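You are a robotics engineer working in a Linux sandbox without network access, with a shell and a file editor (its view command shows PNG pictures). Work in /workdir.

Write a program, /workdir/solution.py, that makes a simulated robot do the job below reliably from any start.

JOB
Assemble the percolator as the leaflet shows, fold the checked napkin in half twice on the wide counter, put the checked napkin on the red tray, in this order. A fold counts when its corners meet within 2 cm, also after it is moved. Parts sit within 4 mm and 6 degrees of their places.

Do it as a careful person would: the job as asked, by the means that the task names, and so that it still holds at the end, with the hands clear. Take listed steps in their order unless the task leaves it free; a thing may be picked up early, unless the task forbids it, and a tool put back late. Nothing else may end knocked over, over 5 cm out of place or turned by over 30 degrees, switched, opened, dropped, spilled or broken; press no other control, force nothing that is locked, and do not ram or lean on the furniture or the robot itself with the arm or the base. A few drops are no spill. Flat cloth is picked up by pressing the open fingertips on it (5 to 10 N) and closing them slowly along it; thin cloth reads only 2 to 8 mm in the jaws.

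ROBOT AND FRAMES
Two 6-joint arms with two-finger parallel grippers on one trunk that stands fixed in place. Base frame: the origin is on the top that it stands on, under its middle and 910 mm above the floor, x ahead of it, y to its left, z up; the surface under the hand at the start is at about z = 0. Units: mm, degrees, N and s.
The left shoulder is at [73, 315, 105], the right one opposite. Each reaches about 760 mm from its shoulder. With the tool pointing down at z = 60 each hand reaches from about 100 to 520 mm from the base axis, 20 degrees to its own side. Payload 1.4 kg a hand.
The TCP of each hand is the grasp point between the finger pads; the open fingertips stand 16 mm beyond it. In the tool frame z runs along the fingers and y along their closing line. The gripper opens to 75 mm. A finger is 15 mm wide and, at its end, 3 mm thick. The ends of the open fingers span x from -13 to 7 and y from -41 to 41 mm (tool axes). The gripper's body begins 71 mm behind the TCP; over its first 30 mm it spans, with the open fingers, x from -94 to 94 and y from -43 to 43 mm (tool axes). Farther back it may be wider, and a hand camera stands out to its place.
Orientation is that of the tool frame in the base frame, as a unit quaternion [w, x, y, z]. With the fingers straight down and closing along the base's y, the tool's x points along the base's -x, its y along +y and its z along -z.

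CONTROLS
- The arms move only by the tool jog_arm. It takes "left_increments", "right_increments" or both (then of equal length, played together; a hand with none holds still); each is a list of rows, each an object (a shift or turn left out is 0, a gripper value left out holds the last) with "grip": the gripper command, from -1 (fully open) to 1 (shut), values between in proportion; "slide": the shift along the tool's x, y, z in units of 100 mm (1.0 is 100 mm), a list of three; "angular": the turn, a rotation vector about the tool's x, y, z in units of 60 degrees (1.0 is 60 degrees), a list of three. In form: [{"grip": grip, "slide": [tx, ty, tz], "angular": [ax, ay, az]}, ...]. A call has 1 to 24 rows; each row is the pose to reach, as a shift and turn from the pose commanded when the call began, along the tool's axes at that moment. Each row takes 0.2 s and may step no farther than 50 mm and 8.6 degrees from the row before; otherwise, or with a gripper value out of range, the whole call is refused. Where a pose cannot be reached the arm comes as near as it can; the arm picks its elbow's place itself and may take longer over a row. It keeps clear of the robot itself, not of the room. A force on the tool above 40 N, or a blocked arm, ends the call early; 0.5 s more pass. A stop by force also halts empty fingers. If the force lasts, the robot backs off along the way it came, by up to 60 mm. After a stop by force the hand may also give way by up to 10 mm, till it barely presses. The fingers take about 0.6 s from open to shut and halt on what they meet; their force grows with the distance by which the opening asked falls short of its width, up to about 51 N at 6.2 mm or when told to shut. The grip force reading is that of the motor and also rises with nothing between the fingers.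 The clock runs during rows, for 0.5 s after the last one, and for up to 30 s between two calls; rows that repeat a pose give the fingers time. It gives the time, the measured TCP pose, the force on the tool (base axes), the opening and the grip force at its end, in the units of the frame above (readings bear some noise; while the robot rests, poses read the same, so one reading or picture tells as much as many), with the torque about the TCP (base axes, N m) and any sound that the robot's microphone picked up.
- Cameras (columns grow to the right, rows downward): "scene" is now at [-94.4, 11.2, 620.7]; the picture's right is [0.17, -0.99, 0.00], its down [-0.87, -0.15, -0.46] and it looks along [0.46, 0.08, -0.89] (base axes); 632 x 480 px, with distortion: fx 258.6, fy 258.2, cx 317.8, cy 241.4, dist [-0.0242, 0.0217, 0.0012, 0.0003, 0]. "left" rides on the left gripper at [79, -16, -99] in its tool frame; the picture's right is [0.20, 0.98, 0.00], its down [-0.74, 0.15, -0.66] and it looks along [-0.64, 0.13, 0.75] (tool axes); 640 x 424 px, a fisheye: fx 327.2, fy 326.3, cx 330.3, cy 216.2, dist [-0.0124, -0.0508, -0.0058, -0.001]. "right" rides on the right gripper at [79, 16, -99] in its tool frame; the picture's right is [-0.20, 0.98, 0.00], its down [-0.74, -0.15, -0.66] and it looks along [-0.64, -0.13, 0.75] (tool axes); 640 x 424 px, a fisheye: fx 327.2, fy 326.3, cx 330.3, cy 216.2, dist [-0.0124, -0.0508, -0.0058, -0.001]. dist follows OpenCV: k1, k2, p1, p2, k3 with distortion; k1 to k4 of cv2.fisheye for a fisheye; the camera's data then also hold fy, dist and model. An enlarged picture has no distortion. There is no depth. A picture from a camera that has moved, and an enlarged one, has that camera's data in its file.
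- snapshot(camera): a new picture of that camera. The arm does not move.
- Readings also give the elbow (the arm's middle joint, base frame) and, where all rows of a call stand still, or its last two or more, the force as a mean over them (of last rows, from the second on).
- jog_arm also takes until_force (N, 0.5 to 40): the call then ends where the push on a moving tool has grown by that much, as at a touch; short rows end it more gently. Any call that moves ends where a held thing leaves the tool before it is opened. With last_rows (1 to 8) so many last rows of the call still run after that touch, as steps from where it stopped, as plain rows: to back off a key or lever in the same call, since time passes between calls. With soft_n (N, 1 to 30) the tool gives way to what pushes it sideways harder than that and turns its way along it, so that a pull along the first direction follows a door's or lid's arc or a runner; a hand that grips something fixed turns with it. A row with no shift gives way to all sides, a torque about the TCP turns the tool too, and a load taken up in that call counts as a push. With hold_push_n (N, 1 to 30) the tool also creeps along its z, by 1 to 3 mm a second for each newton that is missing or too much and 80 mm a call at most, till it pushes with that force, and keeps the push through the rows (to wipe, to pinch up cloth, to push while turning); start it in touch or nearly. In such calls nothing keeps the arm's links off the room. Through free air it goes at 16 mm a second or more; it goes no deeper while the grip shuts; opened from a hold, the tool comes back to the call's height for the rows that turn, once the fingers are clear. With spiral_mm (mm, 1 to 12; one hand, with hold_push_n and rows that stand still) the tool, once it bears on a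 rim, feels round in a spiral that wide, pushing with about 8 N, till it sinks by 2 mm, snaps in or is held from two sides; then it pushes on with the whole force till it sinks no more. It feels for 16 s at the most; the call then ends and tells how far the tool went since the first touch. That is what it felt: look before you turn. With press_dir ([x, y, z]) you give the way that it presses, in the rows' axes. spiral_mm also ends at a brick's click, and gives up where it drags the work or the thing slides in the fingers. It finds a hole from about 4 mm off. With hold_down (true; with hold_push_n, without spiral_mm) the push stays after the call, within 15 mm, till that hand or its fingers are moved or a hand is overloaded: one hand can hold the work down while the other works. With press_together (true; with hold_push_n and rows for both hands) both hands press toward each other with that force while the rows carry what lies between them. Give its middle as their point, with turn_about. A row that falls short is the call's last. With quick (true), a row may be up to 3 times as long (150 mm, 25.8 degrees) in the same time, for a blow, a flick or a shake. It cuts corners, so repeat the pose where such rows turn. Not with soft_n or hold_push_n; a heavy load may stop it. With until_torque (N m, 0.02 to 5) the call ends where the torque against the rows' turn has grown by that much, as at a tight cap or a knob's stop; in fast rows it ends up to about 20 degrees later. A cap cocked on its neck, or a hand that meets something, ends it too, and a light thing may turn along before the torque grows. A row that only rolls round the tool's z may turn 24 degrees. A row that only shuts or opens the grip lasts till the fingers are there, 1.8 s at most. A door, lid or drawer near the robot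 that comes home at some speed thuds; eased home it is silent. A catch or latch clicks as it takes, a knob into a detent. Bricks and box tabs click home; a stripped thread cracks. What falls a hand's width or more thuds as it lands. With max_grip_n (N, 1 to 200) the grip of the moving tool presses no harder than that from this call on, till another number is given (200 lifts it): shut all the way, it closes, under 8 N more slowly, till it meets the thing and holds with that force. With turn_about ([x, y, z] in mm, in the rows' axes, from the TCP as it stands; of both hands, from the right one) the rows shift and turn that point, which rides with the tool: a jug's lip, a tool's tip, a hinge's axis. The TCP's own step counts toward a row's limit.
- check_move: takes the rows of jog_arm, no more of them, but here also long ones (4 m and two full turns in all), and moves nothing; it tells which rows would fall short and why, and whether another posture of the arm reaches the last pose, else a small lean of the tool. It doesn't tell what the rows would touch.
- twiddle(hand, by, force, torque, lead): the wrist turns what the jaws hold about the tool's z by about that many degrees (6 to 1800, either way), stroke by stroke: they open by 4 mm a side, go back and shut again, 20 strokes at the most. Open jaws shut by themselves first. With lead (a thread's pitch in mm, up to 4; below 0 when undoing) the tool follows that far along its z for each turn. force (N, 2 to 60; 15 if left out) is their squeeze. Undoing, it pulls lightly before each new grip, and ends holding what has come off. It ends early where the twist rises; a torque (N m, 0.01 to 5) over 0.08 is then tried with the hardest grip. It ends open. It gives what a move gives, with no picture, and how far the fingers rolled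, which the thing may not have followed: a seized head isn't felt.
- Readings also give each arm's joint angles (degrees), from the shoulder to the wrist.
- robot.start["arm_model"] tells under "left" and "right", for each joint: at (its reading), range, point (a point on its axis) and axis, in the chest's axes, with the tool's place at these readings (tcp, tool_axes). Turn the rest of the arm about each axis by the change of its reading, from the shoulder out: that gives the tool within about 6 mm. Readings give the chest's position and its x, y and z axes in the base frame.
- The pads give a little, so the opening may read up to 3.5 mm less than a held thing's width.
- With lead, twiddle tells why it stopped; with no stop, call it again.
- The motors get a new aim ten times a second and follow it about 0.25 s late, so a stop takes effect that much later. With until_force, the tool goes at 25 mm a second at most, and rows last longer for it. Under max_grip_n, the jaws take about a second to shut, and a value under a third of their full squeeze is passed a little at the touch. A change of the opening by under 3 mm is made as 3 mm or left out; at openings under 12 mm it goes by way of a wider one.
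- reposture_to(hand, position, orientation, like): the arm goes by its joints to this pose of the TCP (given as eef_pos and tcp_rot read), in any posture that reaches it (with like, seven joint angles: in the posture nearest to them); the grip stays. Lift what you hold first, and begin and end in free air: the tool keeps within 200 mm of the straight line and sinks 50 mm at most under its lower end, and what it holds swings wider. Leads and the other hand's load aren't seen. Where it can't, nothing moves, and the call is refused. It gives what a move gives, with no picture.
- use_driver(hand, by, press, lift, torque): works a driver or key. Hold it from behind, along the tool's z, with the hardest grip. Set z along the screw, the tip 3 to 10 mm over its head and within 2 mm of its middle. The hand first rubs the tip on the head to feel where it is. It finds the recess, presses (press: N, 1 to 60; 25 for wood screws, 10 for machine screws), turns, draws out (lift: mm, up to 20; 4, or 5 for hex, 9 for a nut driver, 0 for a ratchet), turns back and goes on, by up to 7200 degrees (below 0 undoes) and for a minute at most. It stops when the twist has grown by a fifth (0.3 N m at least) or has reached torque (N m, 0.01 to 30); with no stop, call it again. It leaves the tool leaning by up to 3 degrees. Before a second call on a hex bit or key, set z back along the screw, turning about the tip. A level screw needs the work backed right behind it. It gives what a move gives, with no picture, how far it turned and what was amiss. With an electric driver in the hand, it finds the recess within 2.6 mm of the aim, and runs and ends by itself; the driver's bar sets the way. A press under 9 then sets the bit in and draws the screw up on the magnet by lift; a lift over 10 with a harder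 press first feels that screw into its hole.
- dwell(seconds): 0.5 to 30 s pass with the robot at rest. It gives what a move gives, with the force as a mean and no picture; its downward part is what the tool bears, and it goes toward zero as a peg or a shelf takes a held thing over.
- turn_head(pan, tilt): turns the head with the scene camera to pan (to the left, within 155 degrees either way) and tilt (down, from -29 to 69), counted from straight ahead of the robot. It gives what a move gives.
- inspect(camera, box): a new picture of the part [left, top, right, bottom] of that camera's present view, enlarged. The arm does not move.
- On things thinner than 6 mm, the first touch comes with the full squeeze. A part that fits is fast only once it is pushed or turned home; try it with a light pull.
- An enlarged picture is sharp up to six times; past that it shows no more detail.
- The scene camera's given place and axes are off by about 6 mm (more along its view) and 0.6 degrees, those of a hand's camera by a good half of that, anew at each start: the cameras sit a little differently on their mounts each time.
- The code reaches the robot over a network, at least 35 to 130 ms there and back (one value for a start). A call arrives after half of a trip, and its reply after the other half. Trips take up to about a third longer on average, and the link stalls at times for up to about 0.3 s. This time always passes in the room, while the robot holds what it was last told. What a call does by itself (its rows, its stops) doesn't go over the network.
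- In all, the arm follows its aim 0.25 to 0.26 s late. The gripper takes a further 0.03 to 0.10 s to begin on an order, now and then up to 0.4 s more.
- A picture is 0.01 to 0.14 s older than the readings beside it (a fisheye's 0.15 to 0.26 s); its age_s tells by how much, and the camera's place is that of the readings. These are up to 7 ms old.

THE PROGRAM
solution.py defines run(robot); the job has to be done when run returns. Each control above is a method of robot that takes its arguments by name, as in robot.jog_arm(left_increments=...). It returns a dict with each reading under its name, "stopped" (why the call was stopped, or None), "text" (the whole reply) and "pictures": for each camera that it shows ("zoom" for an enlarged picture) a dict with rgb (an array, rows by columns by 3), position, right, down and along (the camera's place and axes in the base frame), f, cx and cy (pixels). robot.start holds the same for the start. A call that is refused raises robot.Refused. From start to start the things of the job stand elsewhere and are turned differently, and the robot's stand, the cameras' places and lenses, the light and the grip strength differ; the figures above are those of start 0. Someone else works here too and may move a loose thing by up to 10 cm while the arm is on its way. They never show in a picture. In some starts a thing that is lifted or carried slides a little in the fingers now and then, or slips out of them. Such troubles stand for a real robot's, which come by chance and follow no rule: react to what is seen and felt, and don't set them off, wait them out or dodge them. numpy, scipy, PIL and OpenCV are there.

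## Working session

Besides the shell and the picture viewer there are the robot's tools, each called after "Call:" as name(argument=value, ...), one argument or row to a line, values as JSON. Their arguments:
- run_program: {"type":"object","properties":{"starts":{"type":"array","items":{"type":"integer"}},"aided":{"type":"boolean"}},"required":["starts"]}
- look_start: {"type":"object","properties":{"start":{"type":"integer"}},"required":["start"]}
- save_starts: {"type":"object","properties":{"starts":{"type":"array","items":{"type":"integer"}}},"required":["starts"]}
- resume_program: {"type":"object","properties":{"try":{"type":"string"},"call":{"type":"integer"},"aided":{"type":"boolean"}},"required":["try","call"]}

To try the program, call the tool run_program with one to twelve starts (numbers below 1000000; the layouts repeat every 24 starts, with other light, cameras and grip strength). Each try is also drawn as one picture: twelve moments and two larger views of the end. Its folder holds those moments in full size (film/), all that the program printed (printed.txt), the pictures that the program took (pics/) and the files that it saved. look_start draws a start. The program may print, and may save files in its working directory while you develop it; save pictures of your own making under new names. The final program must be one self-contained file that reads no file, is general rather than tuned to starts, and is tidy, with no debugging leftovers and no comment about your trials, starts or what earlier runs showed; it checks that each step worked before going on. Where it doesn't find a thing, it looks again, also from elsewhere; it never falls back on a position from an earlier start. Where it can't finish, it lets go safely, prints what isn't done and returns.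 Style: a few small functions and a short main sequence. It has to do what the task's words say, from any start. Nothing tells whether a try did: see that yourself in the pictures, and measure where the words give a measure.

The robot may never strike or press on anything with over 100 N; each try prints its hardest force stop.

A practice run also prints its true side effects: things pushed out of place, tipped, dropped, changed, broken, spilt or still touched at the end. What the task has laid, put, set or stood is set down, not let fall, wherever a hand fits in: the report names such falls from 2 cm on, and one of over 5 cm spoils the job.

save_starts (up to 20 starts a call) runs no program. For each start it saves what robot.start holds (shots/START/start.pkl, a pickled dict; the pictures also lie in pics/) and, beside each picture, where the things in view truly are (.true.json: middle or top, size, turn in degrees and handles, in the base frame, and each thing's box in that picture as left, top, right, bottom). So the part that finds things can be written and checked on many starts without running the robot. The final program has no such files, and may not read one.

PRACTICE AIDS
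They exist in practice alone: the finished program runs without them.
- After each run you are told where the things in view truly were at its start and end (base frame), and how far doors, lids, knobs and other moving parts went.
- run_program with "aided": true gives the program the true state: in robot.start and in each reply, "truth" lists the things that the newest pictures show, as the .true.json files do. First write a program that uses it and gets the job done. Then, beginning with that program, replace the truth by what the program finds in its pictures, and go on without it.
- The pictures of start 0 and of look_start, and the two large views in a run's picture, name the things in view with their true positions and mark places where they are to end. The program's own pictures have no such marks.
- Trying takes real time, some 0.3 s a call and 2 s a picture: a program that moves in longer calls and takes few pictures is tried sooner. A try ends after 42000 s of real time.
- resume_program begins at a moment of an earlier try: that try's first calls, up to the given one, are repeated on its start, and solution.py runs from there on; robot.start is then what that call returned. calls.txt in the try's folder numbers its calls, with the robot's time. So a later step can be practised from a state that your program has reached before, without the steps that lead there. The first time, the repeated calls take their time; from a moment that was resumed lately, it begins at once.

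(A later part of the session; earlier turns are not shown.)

Call:
run_program(
  starts=[276,277,278,279,280,281,282,283,284,285,286,287],
)

```text
start 276: the program ran to its end; ended at 954 s after 712 calls; force stops 0; side effects: none; picture: runs/185_start276/film.png
truly, at the start (base frame, mm): percolator middle [433.0, 56.0, 58.0], turned -111.0 degrees; pump stem middle [369.0, 349.0, 56.0], turned -7.0 degrees; coil spring middle [298.0, 301.0, 12.0], turned -7.0 degrees; coffee strainer middle [244.0, 371.0, 22.0], turned -7.0 degrees; spreader disc middle [228.0, 240.0, 10.0], turned -7.0 degrees; percolator lid middle [352.0, 232.0, 24.0], turned -7.0 degrees; checked napkin middle [359.0, -247.0, 0.0], its own corners [[177.0, -76.0, 1.0], [191.0, -419.0, 1.0], [532.0, -411.0, 1.0], [518.0, -68.0, 1.0]], 100% lying open; wide counter top [400.0, -30.0, 0.0], turned -90.0 degrees; red tray top [302.0, 297.0, 4.0], turned -7.0 degrees; red tray middle [302.0, 297.0, 6.0], turned -7.0 degrees; microwave door middle [481.0, -593.0, 144.0], turned to 0.0 degrees (shut 0.0, open 100.0); microwave time dial middle [236.0, -568.0, 149.0], turned to 0.0 degrees (shut 0.0, open 330.0); microwave stop button middle [258.0, -577.0, 47.0], slid to -0.0 (shut 0.0, open 2.0); microwave start button middle [214.0, -577.0, 47.0], slid to -0.0 (shut 0.0, open 2.0); splint basket middle [630.0, 580.0, 43.0], turned -180.0 degrees; percolator leaflet middle [723.0, 89.0, 133.0], turned -81.0 degrees
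truly, at the end (base frame, mm): percolator middle [433.0, 56.0, 58.0], turned -111.0 degrees; percolator lid middle [429.0, 47.0, 129.0], turned -29.0 degrees; checked napkin middle [284.0, 290.0, 8.0], its own corners [[194.0, 216.0, 7.0], [203.0, 216.0, 5.0], [198.0, 220.0, 5.0], [192.0, 224.0, 6.0]], 26% lying open; wide counter top [400.0, -30.0, 0.0], turned -90.0 degrees; red tray top [301.0, 297.0, 4.0], turned -7.0 degrees; microwave time dial middle [236.0, -568.0, 149.0], turned to 0.0 degrees (shut 0.0, open 330.0); red tray middle [301.0, 297.0, 6.0], turned -7.0 degrees; microwave door middle [481.0, -593.0, 144.0], turned to 0.0 degrees (shut 0.0, open 100.0); microwave stop button middle [258.0, -577.0, 47.0], slid to -0.0 (shut 0.0, open 2.0); microwave start button middle [214.0, -577.0, 47.0], slid to -0.0 (shut 0.0, open 2.0)
truly, parts that move: microwave door turns from 0 (shut) to 100 (open) degrees: 0 at the start, 0 to 0 on the way, 0 at the end; microwave time dial turns from 0 (shut) to 330 (open) degrees: 0 at the start, 0 to 0 on the way, 0 at the end; microwave stop button slides from 0 (shut) to 2 (open) mm: -0 at the start, -0 to -0 on the way, -0 at the end; microwave start button slides from 0 (shut) to 2 (open) mm: -0 at the start, -0 to -0 on the way, -0 at the end; microwave turntable turns from 0 (shut) to 90 (open) degrees: 0 at the start, 0 to 0 on the way, 0 at the end; toaster cancel button slides from 0 (shut) to 2 (open) mm: -0 at the start, -0 to -0 on the way, -0 at the end; toaster browning dial turns from 0 (shut) to 250 (open) degrees: 100 at the start, 100 to 100 on the way, 100 at the end; back bar stool seat turns from -90 (shut) to 90 (open) degrees: 0 at the start, 0 to 0 on the way, 0 at the end
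Trying again: the fingers do not catch the corner

start 277: the program ran to its end; ended at 707 s after 521 calls; force stops 0; side effects: none; picture: runs/185_start277/film.png
truly, at the start (base frame, mm): percolator middle [338.0, 90.0, 58.0], turned 171.0 degrees; pump stem middle [395.0, 305.0, 56.0], turned -78.0 degrees; coil spring middle [327.0, 356.0, 12.0], turned -78.0 degrees; coffee strainer middle [375.0, 429.0, 22.0], turned -78.0 degrees; spreader disc middle [245.0, 402.0, 10.0], turned -78.0 degrees; percolator lid middle [279.0, 283.0, 24.0], turned -78.0 degrees; checked napkin middle [426.0, -171.0, 0.0], its own corners [[266.0, 22.0, 1.0], [237.0, -320.0, 1.0], [577.0, -355.0, 1.0], [606.0, -14.0, 1.0]], 100% lying open; wide counter top [400.0, 70.0, 0.0], turned -90.0 degrees; red tray top [324.0, 351.0, 4.0], turned -78.0 degrees; microwave door middle [481.0, -493.0, 144.0], turned to 0.0 degrees (shut 0.0, open 100.0); red tray middle [324.0, 351.0, 6.0], turned -78.0 degrees; microwave time dial middle [236.0, -468.0, 149.0], turned to 0.0 degrees (shut 0.0, open 330.0); microwave stop button middle [258.0, -477.0, 47.0], slid to -0.0 (shut 0.0, open 2.0); microwave start button middle [214.0, -477.0, 47.0], slid to -0.0 (shut 0.0, open 2.0); orange t-shirt middle [195.0, 794.0, 2.0], its own corners (two of the hem, then the upper outer ends) [[362.0, 1025.0, 2.0], [29.0, 1025.0, 2.0], [-57.0, 679.0, 3.0], [447.0, 679.0, 3.0]], the middle of its top edge [195.0, 591.0, 2.0], 100% lying open; microwave turntable middle [472.0, -663.0, 49.0], turned to 0.0 degrees (shut 0.0, open 90.0)
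truly, at the end (base frame, mm): percolator middle [339.0, 92.0, 58.0], turned 169.0 degrees; percolator lid middle [330.0, 94.0, 129.0], turned -126.0 degrees; checked napkin middle [322.0, 337.0, 8.0], its own corners [[429.0, 299.0, 7.0], [414.0, 276.0, 5.0], [407.0, 269.0, 6.0], [415.0, 279.0, 13.0]], 27% lying open; wide counter top [400.0, 70.0, 0.0], turned -90.0 degrees; red tray top [326.0, 346.0, 4.0], turned -78.0 degrees; microwave time dial middle [236.0, -468.0, 149.0], turned to 0.0 degrees (shut 0.0, open 330.0); microwave door middle [481.0, -493.0, 144.0], turned to 0.0 degrees (shut 0.0, open 100.0); microwave stop button middle [258.0, -477.0, 47.0], slid to -0.0 (shut 0.0, open 2.0); red tray middle [326.0, 346.0, 6.0], turned -78.0 degrees; microwave start button middle [214.0, -477.0, 47.0], slid to -0.0 (shut 0.0, open 2.0); glass dish middle [425.0, -678.0, 296.0], turned 180.0 degrees; percolator leaflet middle [655.0, 279.0, 133.0], turned -91.0 degrees
truly, parts that move: microwave door turns from 0 (shut) to 100 (open) degrees: 0 at the start, 0 to 0 on the way, 0 at the end; microwave time dial turns from 0 (shut) to 330 (open) degrees: 0 at the start, 0 to 0 on the way, 0 at the end; microwave stop button slides from 0 (shut) to 2 (open) mm: -0 at the start, -0 to -0 on the way, -0 at the end; microwave start button slides from 0 (shut) to 2 (open) mm: -0 at the start, -0 to -0 on the way, -0 at the end; microwave turntable turns from 0 (shut) to 90 (open) degrees: 0 at the start, 0 to 0 on the way, 0 at the end; toaster cancel button slides from 0 (shut) to 2 (open) mm: -0 at the start, -0 to -0 on the way, -0 at the end; toaster browning dial turns from 0 (shut) to 250 (open) degrees: 100 at the start, 100 to 100 on the way, 100 at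 the end; back bar stool seat turns from -90 (shut) to 90 (open) degrees: 0 at the start, 0 to 0 on the way, 0 at the end

start 278: the program ran to its end; ended at 734 s after 563 calls; force stops 0; side effects: none; picture: runs/185_start278/film.png
truly, at the start (base frame, mm): percolator middle [438.0, 12.0, 58.0], turned 94.0 degrees; pump stem middle [498.0, 330.0, 56.0], turned 14.0 degrees; coil spring middle [449.0, 260.0, 12.0], turned 14.0 degrees; coffee strainer middle [374.0, 305.0, 22.0], turned 14.0 degrees; spreader disc middle [406.0, 177.0, 10.0], turned 14.0 degrees; percolator lid middle [524.0, 215.0, 24.0], turned 14.0 degrees; checked napkin middle [421.0, -301.0, 0.0], its own corners [[258.0, -111.0, 1.0], [235.0, -453.0, 1.0], [575.0, -483.0, 1.0], [599.0, -141.0, 1.0]], 100% lying open; wide counter top [400.0, -30.0, 0.0], turned -90.0 degrees; red tray top [454.0, 257.0, 4.0], turned 14.0 degrees; red tray middle [454.0, 257.0, 6.0], turned 14.0 degrees; microwave door middle [481.0, -593.0, 144.0], turned to 0.0 degrees (shut 0.0, open 100.0); microwave time dial middle [236.0, -568.0, 149.0], turned to 0.0 degrees (shut 0.0, open 330.0); microwave stop button middle [258.0, -577.0, 47.0], slid to -0.0 (shut 0.0, open 2.0); microwave start button middle [214.0, -577.0, 47.0], slid to -0.0 (shut 0.0, open 2.0); splint basket middle [630.0, 580.0, 43.0], turned -180.0 degrees; percolator leaflet middle [737.0, -13.0, 133.0], turned -90.0 degrees
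truly, at the end (base frame, mm): percolator middle [439.0, 12.0, 58.0], turned 94.0 degrees; percolator lid middle [438.0, 21.0, 129.0], turned -12.0 degrees; checked napkin middle [450.0, 251.0, 7.0], its own corners [[394.0, 165.0, 8.0], [379.0, 156.0, 5.0], [374.0, 159.0, 5.0], [380.0, 168.0, 7.0]], 27% lying open; wide counter top [400.0, -30.0, 0.0], turned -90.0 degrees; red tray top [454.0, 257.0, 4.0], turned 14.0 degrees; microwave time dial middle [236.0, -568.0, 149.0], turned to 0.0 degrees (shut 0.0, open 330.0); red tray middle [454.0, 257.0, 6.0], turned 14.0 degrees; microwave door middle [481.0, -593.0, 144.0], turned to 0.0 degrees (shut 0.0, open 100.0); microwave stop button middle [258.0, -577.0, 47.0], slid to -0.0 (shut 0.0, open 2.0); microwave start button middle [214.0, -577.0, 47.0], slid to -0.0 (shut 0.0, open 2.0)
truly, parts that move: microwave door turns from 0 (shut) to 100 (open) degrees: 0 at the start, 0 to 0 on the way, 0 at the end; microwave time dial turns from 0 (shut) to 330 (open) degrees: 0 at the start, 0 to 0 on the way, 0 at the end; microwave stop button slides from 0 (shut) to 2 (open) mm: -0 at the start, -0 to -0 on the way, -0 at the end; microwave start button slides from 0 (shut) to 2 (open) mm: -0 at the start, -0 to -0 on the way, -0 at the end; toaster cancel button slides from 0 (shut) to 2 (open) mm: -0 at the start, -0 to -0 on the way, -0 at the end; microwave turntable turns from 0 (shut) to 90 (open) degrees: 0 at the start, 0 to 0 on the way, 0 at the end; toaster browning dial turns from 0 (shut) to 250 (open) degrees: 100 at the start, 100 to 100 on the way, 100 at the end; front bar stool seat turns from -90 (shut) to 90 (open) degrees: 0 at the start, 0 to 0 on the way, 0 at the end

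start 279: the program ran to its end; ended at 681 s after 507 calls; force stops 0; side effects: none; picture: runs/185_start279/film.png
truly, at the start (base frame, mm): percolator middle [431.0, 76.0, 58.0], turned 178.0 degrees; pump stem middle [247.0, 307.0, 56.0], turned -166.0 degrees; coil spring middle [296.0, 377.0, 12.0], turned -166.0 degrees; coffee strainer middle [371.0, 331.0, 22.0], turned -166.0 degrees; spreader disc middle [340.0, 459.0, 10.0], turned -166.0 degrees; percolator lid middle [222.0, 422.0, 24.0], turned -166.0 degrees; checked napkin middle [406.0, -187.0, 0.0], its own corners [[267.0, 22.0, 1.0], [203.0, -315.0, 1.0], [537.0, -386.0, 1.0], [602.0, -49.0, 1.0]], 100% lying open; wide counter top [400.0, 70.0, 0.0], turned -90.0 degrees; red tray top [292.0, 380.0, 4.0], turned -166.0 degrees; red tray middle [292.0, 380.0, 6.0], turned -166.0 degrees; microwave door middle [481.0, -493.0, 144.0], turned to 0.0 degrees (shut 0.0, open 100.0); microwave time dial middle [236.0, -468.0, 149.0], turned to 0.0 degrees (shut 0.0, open 330.0); microwave stop button middle [258.0, -477.0, 47.0], slid to -0.0 (shut 0.0, open 2.0); microwave start button middle [214.0, -477.0, 47.0], slid to -0.0 (shut 0.0, open 2.0); orange t-shirt middle [195.0, 794.0, 2.0], its own corners (two of the hem, then the upper outer ends) [[362.0, 1025.0, 2.0], [29.0, 1025.0, 2.0], [-57.0, 679.0, 3.0], [447.0, 679.0, 3.0]], the middle of its top edge [195.0, 591.0, 2.0], 100% lying open; microwave turntable middle [472.0, -663.0, 49.0], turned to 0.0 degrees (shut 0.0, open 90.0)
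truly, at the end (base frame, mm): percolator middle [430.0, 77.0, 58.0], turned 179.0 degrees; percolator lid middle [420.0, 77.0, 129.0], turned 107.0 degrees; checked napkin middle [269.0, 373.0, 8.0], its own corners [[225.0, 267.0, 5.0], [220.0, 277.0, 5.0], [215.0, 278.0, 6.0], [216.0, 270.0, 5.0]], 27% lying open; wide counter top [400.0, 70.0, 0.0], turned -90.0 degrees; red tray top [292.0, 380.0, 4.0], turned -166.0 degrees; microwave time dial middle [236.0, -468.0, 149.0], turned to 0.0 degrees (shut 0.0, open 330.0); microwave door middle [481.0, -493.0, 144.0], turned to 0.0 degrees (shut 0.0, open 100.0); microwave stop button middle [258.0, -477.0, 47.0], slid to -0.0 (shut 0.0, open 2.0); red tray middle [292.0, 380.0, 6.0], turned -166.0 degrees; microwave start button middle [214.0, -477.0, 47.0], slid to -0.0 (shut 0.0, open 2.0); glass dish middle [425.0, -678.0, 296.0], turned 180.0 degrees
truly, parts that move: microwave door turns from 0 (shut) to 100 (open) degrees: 0 at the start, 0 to 0 on the way, 0 at the end; microwave time dial turns from 0 (shut) to 330 (open) degrees: 0 at the start, 0 to 0 on the way, 0 at the end; microwave stop button slides from 0 (shut) to 2 (open) mm: -0 at the start, -0 to -0 on the way, -0 at the end; microwave start button slides from 0 (shut) to 2 (open) mm: -0 at the start, -0 to -0 on the way, -0 at the end; microwave turntable turns from 0 (shut) to 90 (open) degrees: 0 at the start, 0 to 0 on the way, 0 at the end; toaster cancel button slides from 0 (shut) to 2 (open) mm: -0 at the start, -0 to -0 on the way, -0 at the end; toaster lever slides from 0 (shut) to 76 (open) mm: -0 at the start, -0 to -0 on the way, -0 at the end; toaster browning dial turns from 0 (shut) to 250 (open) degrees: 100 at the start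, 100 to 100 on the way, 100 at the end

start 280: the program ran to its end; ended at 653 s after 497 calls; force stops 0; side effects: none; picture: runs/185_start280/film.png
truly, at the start (base frame, mm): percolator middle [419.0, 35.0, 58.0], turned -173.0 degrees; pump stem middle [414.0, 209.0, 56.0], turned -82.0 degrees; coil spring middle [350.0, 265.0, 12.0], turned -82.0 degrees; coffee strainer middle [403.0, 335.0, 22.0], turned -82.0 degrees; spreader disc middle [272.0, 317.0, 10.0], turned -82.0 degrees; percolator lid middle [296.0, 195.0, 24.0], turned -82.0 degrees; checked napkin middle [323.0, -234.0, 0.0], its own corners [[143.0, -59.0, 1.0], [152.0, -402.0, 1.0], [494.0, -401.0, 1.0], [485.0, -58.0, 1.0]], 100% lying open; wide counter top [350.0, -30.0, 0.0], turned -90.0 degrees; red tray top [346.0, 261.0, 4.0], turned -82.0 degrees; red tray middle [346.0, 261.0, 6.0], turned -82.0 degrees; microwave door middle [431.0, -593.0, 144.0], turned to 0.0 degrees (shut 0.0, open 100.0); percolator leaflet middle [646.0, 113.0, 133.0], turned -83.0 degrees; microwave time dial middle [186.0, -568.0, 149.0], turned to 0.0 degrees (shut 0.0, open 330.0); microwave stop button middle [208.0, -577.0, 47.0], slid to -0.0 (shut 0.0, open 2.0); splint basket middle [580.0, 580.0, 43.0], turned -180.0 degrees; microwave start button middle [164.0, -577.0, 47.0], slid to -0.0 (shut 0.0, open 2.0)
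truly, at the end (base frame, mm): percolator middle [418.0, 36.0, 58.0], turned -173.0 degrees; percolator lid middle [408.0, 34.0, 129.0], turned -97.0 degrees; checked napkin middle [352.0, 266.0, 10.0], its own corners [[284.0, 182.0, 8.0], [276.0, 182.0, 5.0], [270.0, 185.0, 5.0], [275.0, 188.0, 9.0]], 26% lying open; wide counter top [350.0, -30.0, 0.0], turned -90.0 degrees; red tray top [345.0, 262.0, 4.0], turned -83.0 degrees; microwave time dial middle [186.0, -568.0, 149.0], turned to 0.0 degrees (shut 0.0, open 330.0); red tray middle [345.0, 262.0, 6.0], turned -83.0 degrees; microwave door middle [431.0, -593.0, 144.0], turned to 0.0 degrees (shut 0.0, open 100.0); microwave stop button middle [208.0, -577.0, 47.0], slid to -0.0 (shut 0.0, open 2.0)
truly, parts that move: microwave door turns from 0 (shut) to 100 (open) degrees: 0 at the start, 0 to 0 on the way, 0 at the end; microwave time dial turns from 0 (shut) to 330 (open) degrees: 0 at the start, 0 to 0 on the way, 0 at the end; microwave stop button slides from 0 (shut) to 2 (open) mm: -0 at the start, -0 to -0 on the way, -0 at the end; microwave start button slides from 0 (shut) to 2 (open) mm: -0 at the start, -0 to -0 on the way, -0 at the end; microwave turntable turns from 0 (shut) to 90 (open) degrees: 0 at the start, 0 to 0 on the way, 0 at the end; toaster cancel button slides from 0 (shut) to 2 (open) mm: -0 at the start, -0 to -0 on the way, -0 at the end; back bar stool seat turns from -90 (shut) to 90 (open) degrees: 0 at the start, 0 to 0 on the way, 0 at the end; toaster browning dial turns from 0 (shut) to 250 (open) degrees: 100 at the start, 100 to 100 on the way, 100 at the end

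start 281: the program ran to its end; ended at 799 s after 582 calls; force stops 0; side effects: none; picture: runs/185_start281/film.png
truly, at the start (base frame, mm): percolator middle [354.0, 130.0, 58.0], turned -171.0 degrees; pump stem middle [406.0, 272.0, 56.0], turned -91.0 degrees; coil spring middle [351.0, 337.0, 12.0], turned -91.0 degrees; coffee strainer middle [414.0, 398.0, 22.0], turned -91.0 degrees; spreader disc middle [282.0, 400.0, 10.0], turned -91.0 degrees; percolator lid middle [288.0, 276.0, 24.0], turned -91.0 degrees; checked napkin middle [415.0, -180.0, 0.0], its own corners [[209.0, -39.0, 1.0], [275.0, -375.0, 1.0], [612.0, -316.0, 1.0], [545.0, 21.0, 1.0]], 100% lying open; wide counter top [400.0, 70.0, 0.0], turned -90.0 degrees; red tray top [347.0, 333.0, 4.0], turned -91.0 degrees; red tray middle [347.0, 333.0, 6.0], turned -91.0 degrees; microwave door middle [481.0, -493.0, 144.0], turned to 0.0 degrees (shut 0.0, open 100.0); microwave time dial middle [236.0, -468.0, 149.0], turned to 0.0 degrees (shut 0.0, open 330.0); microwave stop button middle [258.0, -477.0, 47.0], slid to -0.0 (shut 0.0, open 2.0); microwave start button middle [214.0, -477.0, 47.0], slid to -0.0 (shut 0.0, open 2.0); percolator leaflet middle [708.0, 161.0, 133.0], turned -84.0 degrees; microwave turntable middle [472.0, -663.0, 49.0], turned to 0.0 degrees (shut 0.0, open 90.0)
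truly, at the end (base frame, mm): percolator middle [354.0, 133.0, 58.0], turned -174.0 degrees; percolator lid middle [345.0, 132.0, 129.0], turned -112.0 degrees; checked napkin middle [343.0, 337.0, 8.0], its own corners [[263.0, 267.0, 7.0], [273.0, 254.0, 5.0], [267.0, 258.0, 5.0], [259.0, 271.0, 17.0]], 26% lying open; wide counter top [400.0, 70.0, 0.0], turned -90.0 degrees; red tray top [348.0, 332.0, 4.0], turned -90.0 degrees; microwave time dial middle [236.0, -468.0, 149.0], turned to 0.0 degrees (shut 0.0, open 330.0); microwave door middle [481.0, -493.0, 144.0], turned to 0.0 degrees (shut 0.0, open 100.0); microwave stop button middle [258.0, -477.0, 47.0], slid to -0.0 (shut 0.0, open 2.0); red tray middle [348.0, 332.0, 6.0], turned -90.0 degrees; microwave start button middle [214.0, -477.0, 47.0], slid to -0.0 (shut 0.0, open 2.0); glass dish middle [425.0, -678.0, 296.0], turned 180.0 degrees
truly, parts that move: microwave door turns from 0 (shut) to 100 (open) degrees: 0 at the start, 0 to 0 on the way, 0 at the end; microwave time dial turns from 0 (shut) to 330 (open) degrees: 0 at the start, 0 to 0 on the way, 0 at the end; microwave stop button slides from 0 (shut) to 2 (open) mm: -0 at the start, -0 to -0 on the way, -0 at the end; microwave start button slides from 0 (shut) to 2 (open) mm: -0 at the start, -0 to -0 on the way, -0 at the end; microwave turntable turns from 0 (shut) to 90 (open) degrees: 0 at the start, 0 to 0 on the way, 0 at the end; toaster cancel button slides from 0 (shut) to 2 (open) mm: -0 at the start, -0 to -0 on the way, -0 at the end; back bar stool seat turns from -90 (shut) to 90 (open) degrees: 0 at the start, 0 to 0 on the way, 0 at the end

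start 282: the program ran to its end; ended at 656 s after 501 calls; force stops 0; side effects: none; picture: runs/185_start282/film.png
truly, at the start (base frame, mm): percolator middle [439.0, 66.0, 58.0], turned 9.0 degrees; pump stem middle [260.0, 223.0, 56.0], turned -161.0 degrees; coil spring middle [303.0, 296.0, 12.0], turned -161.0 degrees; coffee strainer middle [381.0, 257.0, 22.0], turned -161.0 degrees; spreader disc middle [339.0, 382.0, 10.0], turned -161.0 degrees; percolator lid middle [224.0, 335.0, 24.0], turned -161.0 degrees; checked napkin middle [376.0, -256.0, 0.0], its own corners [[175.0, -107.0, 1.0], [229.0, -446.0, 1.0], [568.0, -398.0, 1.0], [513.0, -60.0, 1.0]], 100% lying open; wide counter top [400.0, 20.0, 0.0], turned -90.0 degrees; red tray top [297.0, 299.0, 4.0], turned -161.0 degrees; red tray middle [297.0, 299.0, 6.0], turned -161.0 degrees; microwave door middle [481.0, -543.0, 144.0], turned to 0.0 degrees (shut 0.0, open 100.0); microwave time dial middle [236.0, -518.0, 149.0], turned to 0.0 degrees (shut 0.0, open 330.0); microwave stop button middle [258.0, -527.0, 47.0], slid to -0.0 (shut 0.0, open 2.0); percolator leaflet middle [680.0, 210.0, 133.0], turned -99.0 degrees; microwave start button middle [214.0, -527.0, 47.0], slid to -0.0 (shut 0.0, open 2.0); splint basket middle [630.0, 630.0, 43.0], turned -180.0 degrees
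truly, at the end (base frame, mm): percolator middle [439.0, 66.0, 58.0], turned 9.0 degrees; percolator lid middle [449.0, 68.0, 129.0], turned 114.0 degrees; checked napkin middle [291.0, 307.0, 9.0], its own corners [[257.0, 204.0, 6.0], [269.0, 207.0, 5.0], [258.0, 206.0, 5.0], [255.0, 204.0, 16.0]], 25% lying open; wide counter top [400.0, 20.0, 0.0], turned -90.0 degrees; red tray top [298.0, 299.0, 4.0], turned -161.0 degrees; microwave time dial middle [236.0, -518.0, 149.0], turned to 0.0 degrees (shut 0.0, open 330.0); red tray middle [298.0, 299.0, 6.0], turned -161.0 degrees; microwave door middle [481.0, -543.0, 144.0], turned to 0.0 degrees (shut 0.0, open 100.0); microwave stop button middle [258.0, -527.0, 47.0], slid to -0.0 (shut 0.0, open 2.0); microwave start button middle [214.0, -527.0, 47.0], slid to -0.0 (shut 0.0, open 2.0)
truly, parts that move: microwave door turns from 0 (shut) to 100 (open) degrees: 0 at the start, 0 to 0 on the way, 0 at the end; microwave time dial turns from 0 (shut) to 330 (open) degrees: 0 at the start, 0 to 0 on the way, 0 at the end; microwave stop button slides from 0 (shut) to 2 (open) mm: -0 at the start, -0 to -0 on the way, -0 at the end; microwave start button slides from 0 (shut) to 2 (open) mm: -0 at the start, -0 to -0 on the way, -0 at the end; microwave turntable turns from 0 (shut) to 90 (open) degrees: 0 at the start, 0 to 0 on the way, 0 at the end; toaster cancel button slides from 0 (shut) to 2 (open) mm: -0 at the start, -0 to -0 on the way, -0 at the end

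start 283: the program ran to its end; ended at 623 s after 494 calls; force stops 0; side effects: none; picture: runs/185_start283/film.png
truly, at the start (base frame, mm): percolator middle [388.0, 103.0, 58.0], turned 166.0 degrees; pump stem middle [425.0, 286.0, 56.0], turned -82.0 degrees; coil spring middle [360.0, 342.0, 12.0], turned -82.0 degrees; coffee strainer middle [413.0, 412.0, 22.0], turned -82.0 degrees; spreader disc middle [282.0, 393.0, 10.0], turned -82.0 degrees; percolator lid middle [308.0, 271.0, 24.0], turned -82.0 degrees; checked napkin middle [341.0, -131.0, 0.0], its own corners [[161.0, 43.0, 1.0], [171.0, -301.0, 1.0], [512.0, -297.0, 1.0], [503.0, 46.0, 1.0]], 100% lying open; wide counter top [400.0, 70.0, 0.0], turned -90.0 degrees; red tray top [357.0, 337.0, 4.0], turned -82.0 degrees; red tray middle [357.0, 337.0, 6.0], turned -82.0 degrees; microwave door middle [481.0, -493.0, 144.0], turned to 0.0 degrees (shut 0.0, open 100.0); microwave time dial middle [236.0, -468.0, 149.0], turned to 0.0 degrees (shut 0.0, open 330.0); microwave stop button middle [258.0, -477.0, 47.0], slid to -0.0 (shut 0.0, open 2.0); percolator leaflet middle [654.0, 266.0, 133.0], turned -99.0 degrees; microwave start button middle [214.0, -477.0, 47.0], slid to -0.0 (shut 0.0, open 2.0); microwave turntable middle [472.0, -663.0, 49.0], turned to 0.0 degrees (shut 0.0, open 90.0)
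truly, at the end (base frame, mm): percolator middle [389.0, 105.0, 58.0], turned 165.0 degrees; percolator lid middle [380.0, 107.0, 129.0], turned -107.0 degrees; checked napkin middle [351.0, 340.0, 9.0], its own corners [[285.0, 252.0, 7.0], [272.0, 260.0, 5.0], [270.0, 261.0, 5.0], [276.0, 269.0, 17.0]], 26% lying open; wide counter top [400.0, 70.0, 0.0], turned -90.0 degrees; red tray top [360.0, 329.0, 4.0], turned -82.0 degrees; microwave time dial middle [236.0, -468.0, 149.0], turned to 0.0 degrees (shut 0.0, open 330.0); microwave door middle [481.0, -493.0, 144.0], turned to 0.0 degrees (shut 0.0, open 100.0); microwave stop button middle [258.0, -477.0, 47.0], slid to -0.0 (shut 0.0, open 2.0); red tray middle [360.0, 329.0, 6.0], turned -82.0 degrees; microwave start button middle [214.0, -477.0, 47.0], slid to -0.0 (shut 0.0, open 2.0); glass dish middle [425.0, -678.0, 296.0], turned 180.0 degrees; percolator leaflet middle [654.0, 266.0, 133.0], turned -99.0 degrees
truly, parts that move: microwave door turns from 0 (shut) to 100 (open) degrees: 0 at the start, 0 to 0 on the way, 0 at the end; microwave time dial turns from 0 (shut) to 330 (open) degrees: 0 at the start, 0 to 0 on the way, 0 at the end; microwave stop button slides from 0 (shut) to 2 (open) mm: -0 at the start, -0 to -0 on the way, -0 at the end; microwave start button slides from 0 (shut) to 2 (open) mm: -0 at the start, -0 to -0 on the way, -0 at the end; microwave turntable turns from 0 (shut) to 90 (open) degrees: 0 at the start, 0 to 0 on the way, 0 at the end; toaster cancel button slides from 0 (shut) to 2 (open) mm: -0 at the start, -0 to -0 on the way, -0 at the end; toaster browning dial turns from 0 (shut) to 250 (open) degrees: 100 at the start, 100 to 100 on the way, 100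 at the end

start 284: the program ran to its end; ended at 625 s after 495 calls; force stops 0; side effects: none; picture: runs/185_start284/film.png
truly, at the start (base frame, mm): percolator middle [371.0, 115.0, 58.0], turned -5.0 degrees; pump stem middle [443.0, 285.0, 56.0], turned -95.0 degrees; coil spring middle [392.0, 354.0, 12.0], turned -95.0 degrees; coffee strainer middle [459.0, 410.0, 22.0], turned -95.0 degrees; spreader disc middle [328.0, 421.0, 10.0], turned -95.0 degrees; percolator lid middle [325.0, 297.0, 24.0], turned -95.0 degrees; checked napkin middle [362.0, -205.0, 0.0], its own corners [[216.0, -2.0, 1.0], [164.0, -341.0, 1.0], [500.0, -399.0, 1.0], [553.0, -60.0, 1.0]], 100% lying open; wide counter top [400.0, 70.0, 0.0], turned -90.0 degrees; red tray top [388.0, 350.0, 4.0], turned -95.0 degrees; red tray middle [388.0, 350.0, 6.0], turned -95.0 degrees; microwave door middle [481.0, -493.0, 144.0], turned to 0.0 degrees (shut 0.0, open 100.0); microwave time dial middle [236.0, -468.0, 149.0], turned to 0.0 degrees (shut 0.0, open 330.0); microwave stop button middle [258.0, -477.0, 47.0], slid to -0.0 (shut 0.0, open 2.0); microwave start button middle [214.0, -477.0, 47.0], slid to -0.0 (shut 0.0, open 2.0); percolator leaflet middle [692.0, 249.0, 133.0], turned -83.0 degrees; microwave turntable middle [472.0, -663.0, 49.0], turned to 0.0 degrees (shut 0.0, open 90.0)
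truly, at the end (base frame, mm): percolator middle [371.0, 115.0, 58.0], turned -5.0 degrees; percolator lid middle [381.0, 114.0, 129.0], turned -125.0 degrees; checked napkin middle [387.0, 364.0, 8.0], its own corners [[305.0, 297.0, 10.0], [305.0, 287.0, 5.0], [300.0, 292.0, 6.0], [303.0, 295.0, 15.0]], 26% lying open; wide counter top [400.0, 70.0, 0.0], turned -90.0 degrees; red tray top [388.0, 350.0, 4.0], turned -95.0 degrees; microwave time dial middle [236.0, -468.0, 149.0], turned to 0.0 degrees (shut 0.0, open 330.0); microwave door middle [481.0, -493.0, 144.0], turned to 0.0 degrees (shut 0.0, open 100.0); microwave stop button middle [258.0, -477.0, 47.0], slid to -0.0 (shut 0.0, open 2.0); microwave start button middle [214.0, -477.0, 47.0], slid to -0.0 (shut 0.0, open 2.0); red tray middle [388.0, 350.0, 6.0], turned -95.0 degrees; glass dish middle [425.0, -678.0, 296.0], turned 180.0 degrees
truly, parts that move: microwave door turns from 0 (shut) to 100 (open) degrees: 0 at the start, 0 to 0 on the way, 0 at the end; microwave time dial turns from 0 (shut) to 330 (open) degrees: 0 at the start, 0 to 0 on the way, 0 at the end; microwave stop button slides from 0 (shut) to 2 (open) mm: -0 at the start, -0 to -0 on the way, -0 at the end; microwave start button slides from 0 (shut) to 2 (open) mm: -0 at the start, -0 to -0 on the way, -0 at the end; microwave turntable turns from 0 (shut) to 90 (open) degrees: 0 at the start, 0 to 0 on the way, 0 at the end; toaster cancel button slides from 0 (shut) to 2 (open) mm: -0 at the start, -0 to -0 on the way, -0 at the end; toaster lever slides from 0 (shut) to 76 (open) mm: -0 at the start, -0 to -0 on the way, -0 at the end; toaster browning dial turns from 0 (shut) to 250 (open) degrees: 100 at the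 start, 100 to 100 on the way, 100 at the end

start 285: the program ran to its end; ended at 730 s after 569 calls; force stops 0; side effects: none; picture: runs/185_start285/film.png
truly, at the start (base frame, mm): percolator middle [325.0, 61.0, 58.0], turned -16.0 degrees; pump stem middle [387.0, 220.0, 56.0], turned -103.0 degrees; coil spring middle [347.0, 295.0, 12.0], turned -103.0 degrees; coffee strainer middle [421.0, 341.0, 22.0], turned -103.0 degrees; spreader disc middle [293.0, 371.0, 10.0], turned -103.0 degrees; percolator lid middle [273.0, 248.0, 24.0], turned -103.0 degrees; checked napkin middle [341.0, -267.0, 0.0], its own corners [[171.0, -83.0, 1.0], [161.0, -426.0, 1.0], [502.0, -443.0, 1.0], [512.0, -100.0, 1.0]], 100% lying open; wide counter top [400.0, -30.0, 0.0], turned -90.0 degrees; red tray top [342.0, 292.0, 4.0], turned -103.0 degrees; red tray middle [342.0, 292.0, 6.0], turned -103.0 degrees; microwave door middle [481.0, -593.0, 144.0], turned to 0.0 degrees (shut 0.0, open 100.0); microwave time dial middle [236.0, -568.0, 149.0], turned to 0.0 degrees (shut 0.0, open 330.0); microwave stop button middle [258.0, -577.0, 47.0], slid to -0.0 (shut 0.0, open 2.0); microwave start button middle [214.0, -577.0, 47.0], slid to -0.0 (shut 0.0, open 2.0); percolator leaflet middle [683.0, 84.0, 133.0], turned -89.0 degrees; splint basket middle [630.0, 580.0, 43.0], turned -180.0 degrees
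truly, at the end (base frame, mm): percolator middle [326.0, 61.0, 58.0], turned -16.0 degrees; percolator lid middle [335.0, 58.0, 129.0], turned -144.0 degrees; checked napkin middle [325.0, 286.0, 9.0], its own corners [[224.0, 237.0, 15.0], [229.0, 231.0, 5.0], [226.0, 232.0, 5.0], [227.0, 245.0, 15.0]], 26% lying open; wide counter top [400.0, -30.0, 0.0], turned -90.0 degrees; red tray top [342.0, 292.0, 4.0], turned -103.0 degrees; microwave time dial middle [236.0, -568.0, 149.0], turned to 0.0 degrees (shut 0.0, open 330.0); red tray middle [342.0, 292.0, 6.0], turned -103.0 degrees; microwave door middle [481.0, -593.0, 144.0], turned to 0.0 degrees (shut 0.0, open 100.0); microwave stop button middle [258.0, -577.0, 47.0], slid to -0.0 (shut 0.0, open 2.0); microwave start button middle [214.0, -577.0, 47.0], slid to -0.0 (shut 0.0, open 2.0)
truly, parts that move: microwave door turns from 0 (shut) to 100 (open) degrees: 0 at the start, 0 to 0 on the way, 0 at the end; microwave time dial turns from 0 (shut) to 330 (open) degrees: 0 at the start, 0 to 0 on the way, 0 at the end; microwave stop button slides from 0 (shut) to 2 (open) mm: -0 at the start, -0 to -0 on the way, -0 at the end; microwave start button slides from 0 (shut) to 2 (open) mm: -0 at the start, -0 to -0 on the way, -0 at the end; toaster cancel button slides from 0 (shut) to 2 (open) mm: -0 at the start, -0 to -0 on the way, -0 at the end; toaster browning dial turns from 0 (shut) to 250 (open) degrees: 100 at the start, 100 to 100 on the way, 100 at the end; toaster lever slides from 0 (shut) to 76 (open) mm: -0 at the start, -0 to -0 on the way, -0 at the end; microwave turntable turns from 0 (shut) to 90 (open) degrees: 0 at the start, 0 to 0 on the way, 0 at the end

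start 286: the program ran to its end; ended at 679 s after 544 calls; force stops 0; side effects: none; picture: runs/185_start286/film.png
truly, at the start (base frame, mm): percolator middle [402.0, 104.0, 58.0], turned -158.0 degrees; pump stem middle [337.0, 450.0, 56.0], turned 35.0 degrees; coil spring middle [316.0, 368.0, 12.0], turned 35.0 degrees; coffee strainer middle [230.0, 383.0, 22.0], turned 35.0 degrees; spreader disc middle [305.0, 275.0, 10.0], turned 35.0 degrees; percolator lid middle [403.0, 352.0, 24.0], turned 35.0 degrees; checked napkin middle [356.0, -162.0, 0.0], its own corners [[171.0, 7.0, 1.0], [190.0, -336.0, 1.0], [531.0, -324.0, 1.0], [513.0, 19.0, 1.0]], 100% lying open; wide counter top [400.0, 70.0, 0.0], turned -90.0 degrees; red tray top [322.0, 367.0, 4.0], turned 35.0 degrees; microwave door middle [481.0, -493.0, 144.0], turned to 0.0 degrees (shut 0.0, open 100.0); red tray middle [322.0, 367.0, 6.0], turned 35.0 degrees; microwave time dial middle [236.0, -468.0, 149.0], turned to 0.0 degrees (shut 0.0, open 330.0); microwave stop button middle [258.0, -477.0, 47.0], slid to -0.0 (shut 0.0, open 2.0); microwave start button middle [214.0, -477.0, 47.0], slid to -0.0 (shut 0.0, open 2.0); orange t-shirt middle [195.0, 794.0, 2.0], its own corners (two of the hem, then the upper outer ends) [[362.0, 1025.0, 2.0], [29.0, 1025.0, 2.0], [-57.0, 679.0, 3.0], [447.0, 679.0, 3.0]], the middle of its top edge [195.0, 591.0, 2.0], 100% lying open; microwave turntable middle [472.0, -663.0, 49.0], turned to 0.0 degrees (shut 0.0, open 90.0)
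truly, at the end (base frame, mm): percolator middle [403.0, 105.0, 58.0], turned -161.0 degrees; percolator lid middle [394.0, 102.0, 129.0], turned -3.0 degrees; checked napkin middle [321.0, 355.0, 8.0], its own corners [[305.0, 244.0, 6.0], [301.0, 246.0, 5.0], [294.0, 248.0, 5.0], [291.0, 243.0, 6.0]], 27% lying open; wide counter top [400.0, 70.0, 0.0], turned -90.0 degrees; red tray top [322.0, 367.0, 4.0], turned 35.0 degrees; microwave time dial middle [236.0, -468.0, 149.0], turned to 0.0 degrees (shut 0.0, open 330.0); microwave door middle [481.0, -493.0, 144.0], turned to 0.0 degrees (shut 0.0, open 100.0); microwave stop button middle [258.0, -477.0, 47.0], slid to -0.0 (shut 0.0, open 2.0); red tray middle [322.0, 367.0, 6.0], turned 35.0 degrees; microwave start button middle [214.0, -477.0, 47.0], slid to -0.0 (shut 0.0, open 2.0); glass dish middle [425.0, -678.0, 296.0], turned 180.0 degrees
truly, parts that move: microwave door turns from 0 (shut) to 100 (open) degrees: 0 at the start, 0 to 0 on the way, 0 at the end; microwave time dial turns from 0 (shut) to 330 (open) degrees: 0 at the start, 0 to 0 on the way, 0 at the end; microwave stop button slides from 0 (shut) to 2 (open) mm: -0 at the start, -0 to -0 on the way, -0 at the end; microwave start button slides from 0 (shut) to 2 (open) mm: -0 at the start, -0 to -0 on the way, -0 at the end; microwave turntable turns from 0 (shut) to 90 (open) degrees: 0 at the start, 0 to 0 on the way, 0 at the end; toaster cancel button slides from 0 (shut) to 2 (open) mm: -0 at the start, -0 to -0 on the way, -0 at the end; toaster browning dial turns from 0 (shut) to 250 (open) degrees: 100 at the start, 100 to 100 on the way, 100 at the end

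start 287: the program ran to its end; ended at 699 s after 544 calls; force stops 0; side effects: none; picture: runs/185_start287/film.png
truly, at the start (base frame, mm): percolator middle [350.0, 80.0, 58.0], turned 179.0 degrees; pump stem middle [251.0, 299.0, 56.0], turned 170.0 degrees; coil spring middle [323.0, 344.0, 12.0], turned 170.0 degrees; coffee strainer middle [374.0, 272.0, 22.0], turned 170.0 degrees; spreader disc middle [396.0, 403.0, 10.0], turned 170.0 degrees; percolator lid middle [272.0, 415.0, 24.0], turned 170.0 degrees; checked napkin middle [400.0, -146.0, 0.0], its own corners [[220.0, 28.0, 1.0], [229.0, -316.0, 1.0], [571.0, -312.0, 1.0], [562.0, 31.0, 1.0]], 100% lying open; wide counter top [400.0, 70.0, 0.0], turned -90.0 degrees; red tray top [320.0, 348.0, 4.0], turned 170.0 degrees; red tray middle [320.0, 348.0, 6.0], turned 170.0 degrees; microwave door middle [481.0, -493.0, 144.0], turned to 0.0 degrees (shut 0.0, open 100.0); microwave time dial middle [236.0, -468.0, 149.0], turned to 0.0 degrees (shut 0.0, open 330.0); microwave stop button middle [258.0, -477.0, 47.0], slid to -0.0 (shut 0.0, open 2.0); microwave start button middle [214.0, -477.0, 47.0], slid to -0.0 (shut 0.0, open 2.0); percolator leaflet middle [717.0, 97.0, 133.0], turned -101.0 degrees; microwave turntable middle [472.0, -663.0, 49.0], turned to 0.0 degrees (shut 0.0, open 90.0)
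truly, at the end (base frame, mm): percolator middle [350.0, 79.0, 58.0], turned 179.0 degrees; percolator lid middle [341.0, 79.0, 129.0], turned 106.0 degrees; checked napkin middle [306.0, 336.0, 8.0], its own corners [[218.0, 283.0, 8.0], [210.0, 274.0, 5.0], [208.0, 281.0, 6.0], [210.0, 288.0, 8.0]], 27% lying open; wide counter top [400.0, 70.0, 0.0], turned -90.0 degrees; red tray top [320.0, 349.0, 4.0], turned 170.0 degrees; microwave time dial middle [236.0, -468.0, 149.0], turned to 0.0 degrees (shut 0.0, open 330.0); microwave door middle [481.0, -493.0, 144.0], turned to 0.0 degrees (shut 0.0, open 100.0); red tray middle [320.0, 349.0, 6.0], turned 170.0 degrees; microwave stop button middle [258.0, -477.0, 47.0], slid to -0.0 (shut 0.0, open 2.0); microwave start button middle [214.0, -477.0, 47.0], slid to -0.0 (shut 0.0, open 2.0); glass dish middle [425.0, -678.0, 296.0], turned 180.0 degrees
truly, parts that move: microwave door turns from 0 (shut) to 100 (open) degrees: 0 at the start, 0 to 0 on the way, 0 at the end; microwave time dial turns from 0 (shut) to 330 (open) degrees: 0 at the start, 0 to 0 on the way, 0 at the end; microwave stop button slides from 0 (shut) to 2 (open) mm: -0 at the start, -0 to -0 on the way, -0 at the end; microwave start button slides from 0 (shut) to 2 (open) mm: -0 at the start, -0 to -0 on the way, -0 at the end; microwave turntable turns from 0 (shut) to 90 (open) degrees: 0 at the start, 0 to 0 on the way, 0 at the end; toaster cancel button slides from 0 (shut) to 2 (open) mm: -0 at the start, -0 to -0 on the way, -0 at the end; toaster browning dial turns from 0 (shut) to 250 (open) degrees: 100 at the start, 100 to 100 on the way, 100 at the end; toaster lever slides from 0 (shut) to 76 (open) mm: -0 at the start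, -0 to -0 on the way, -0 at the end
```

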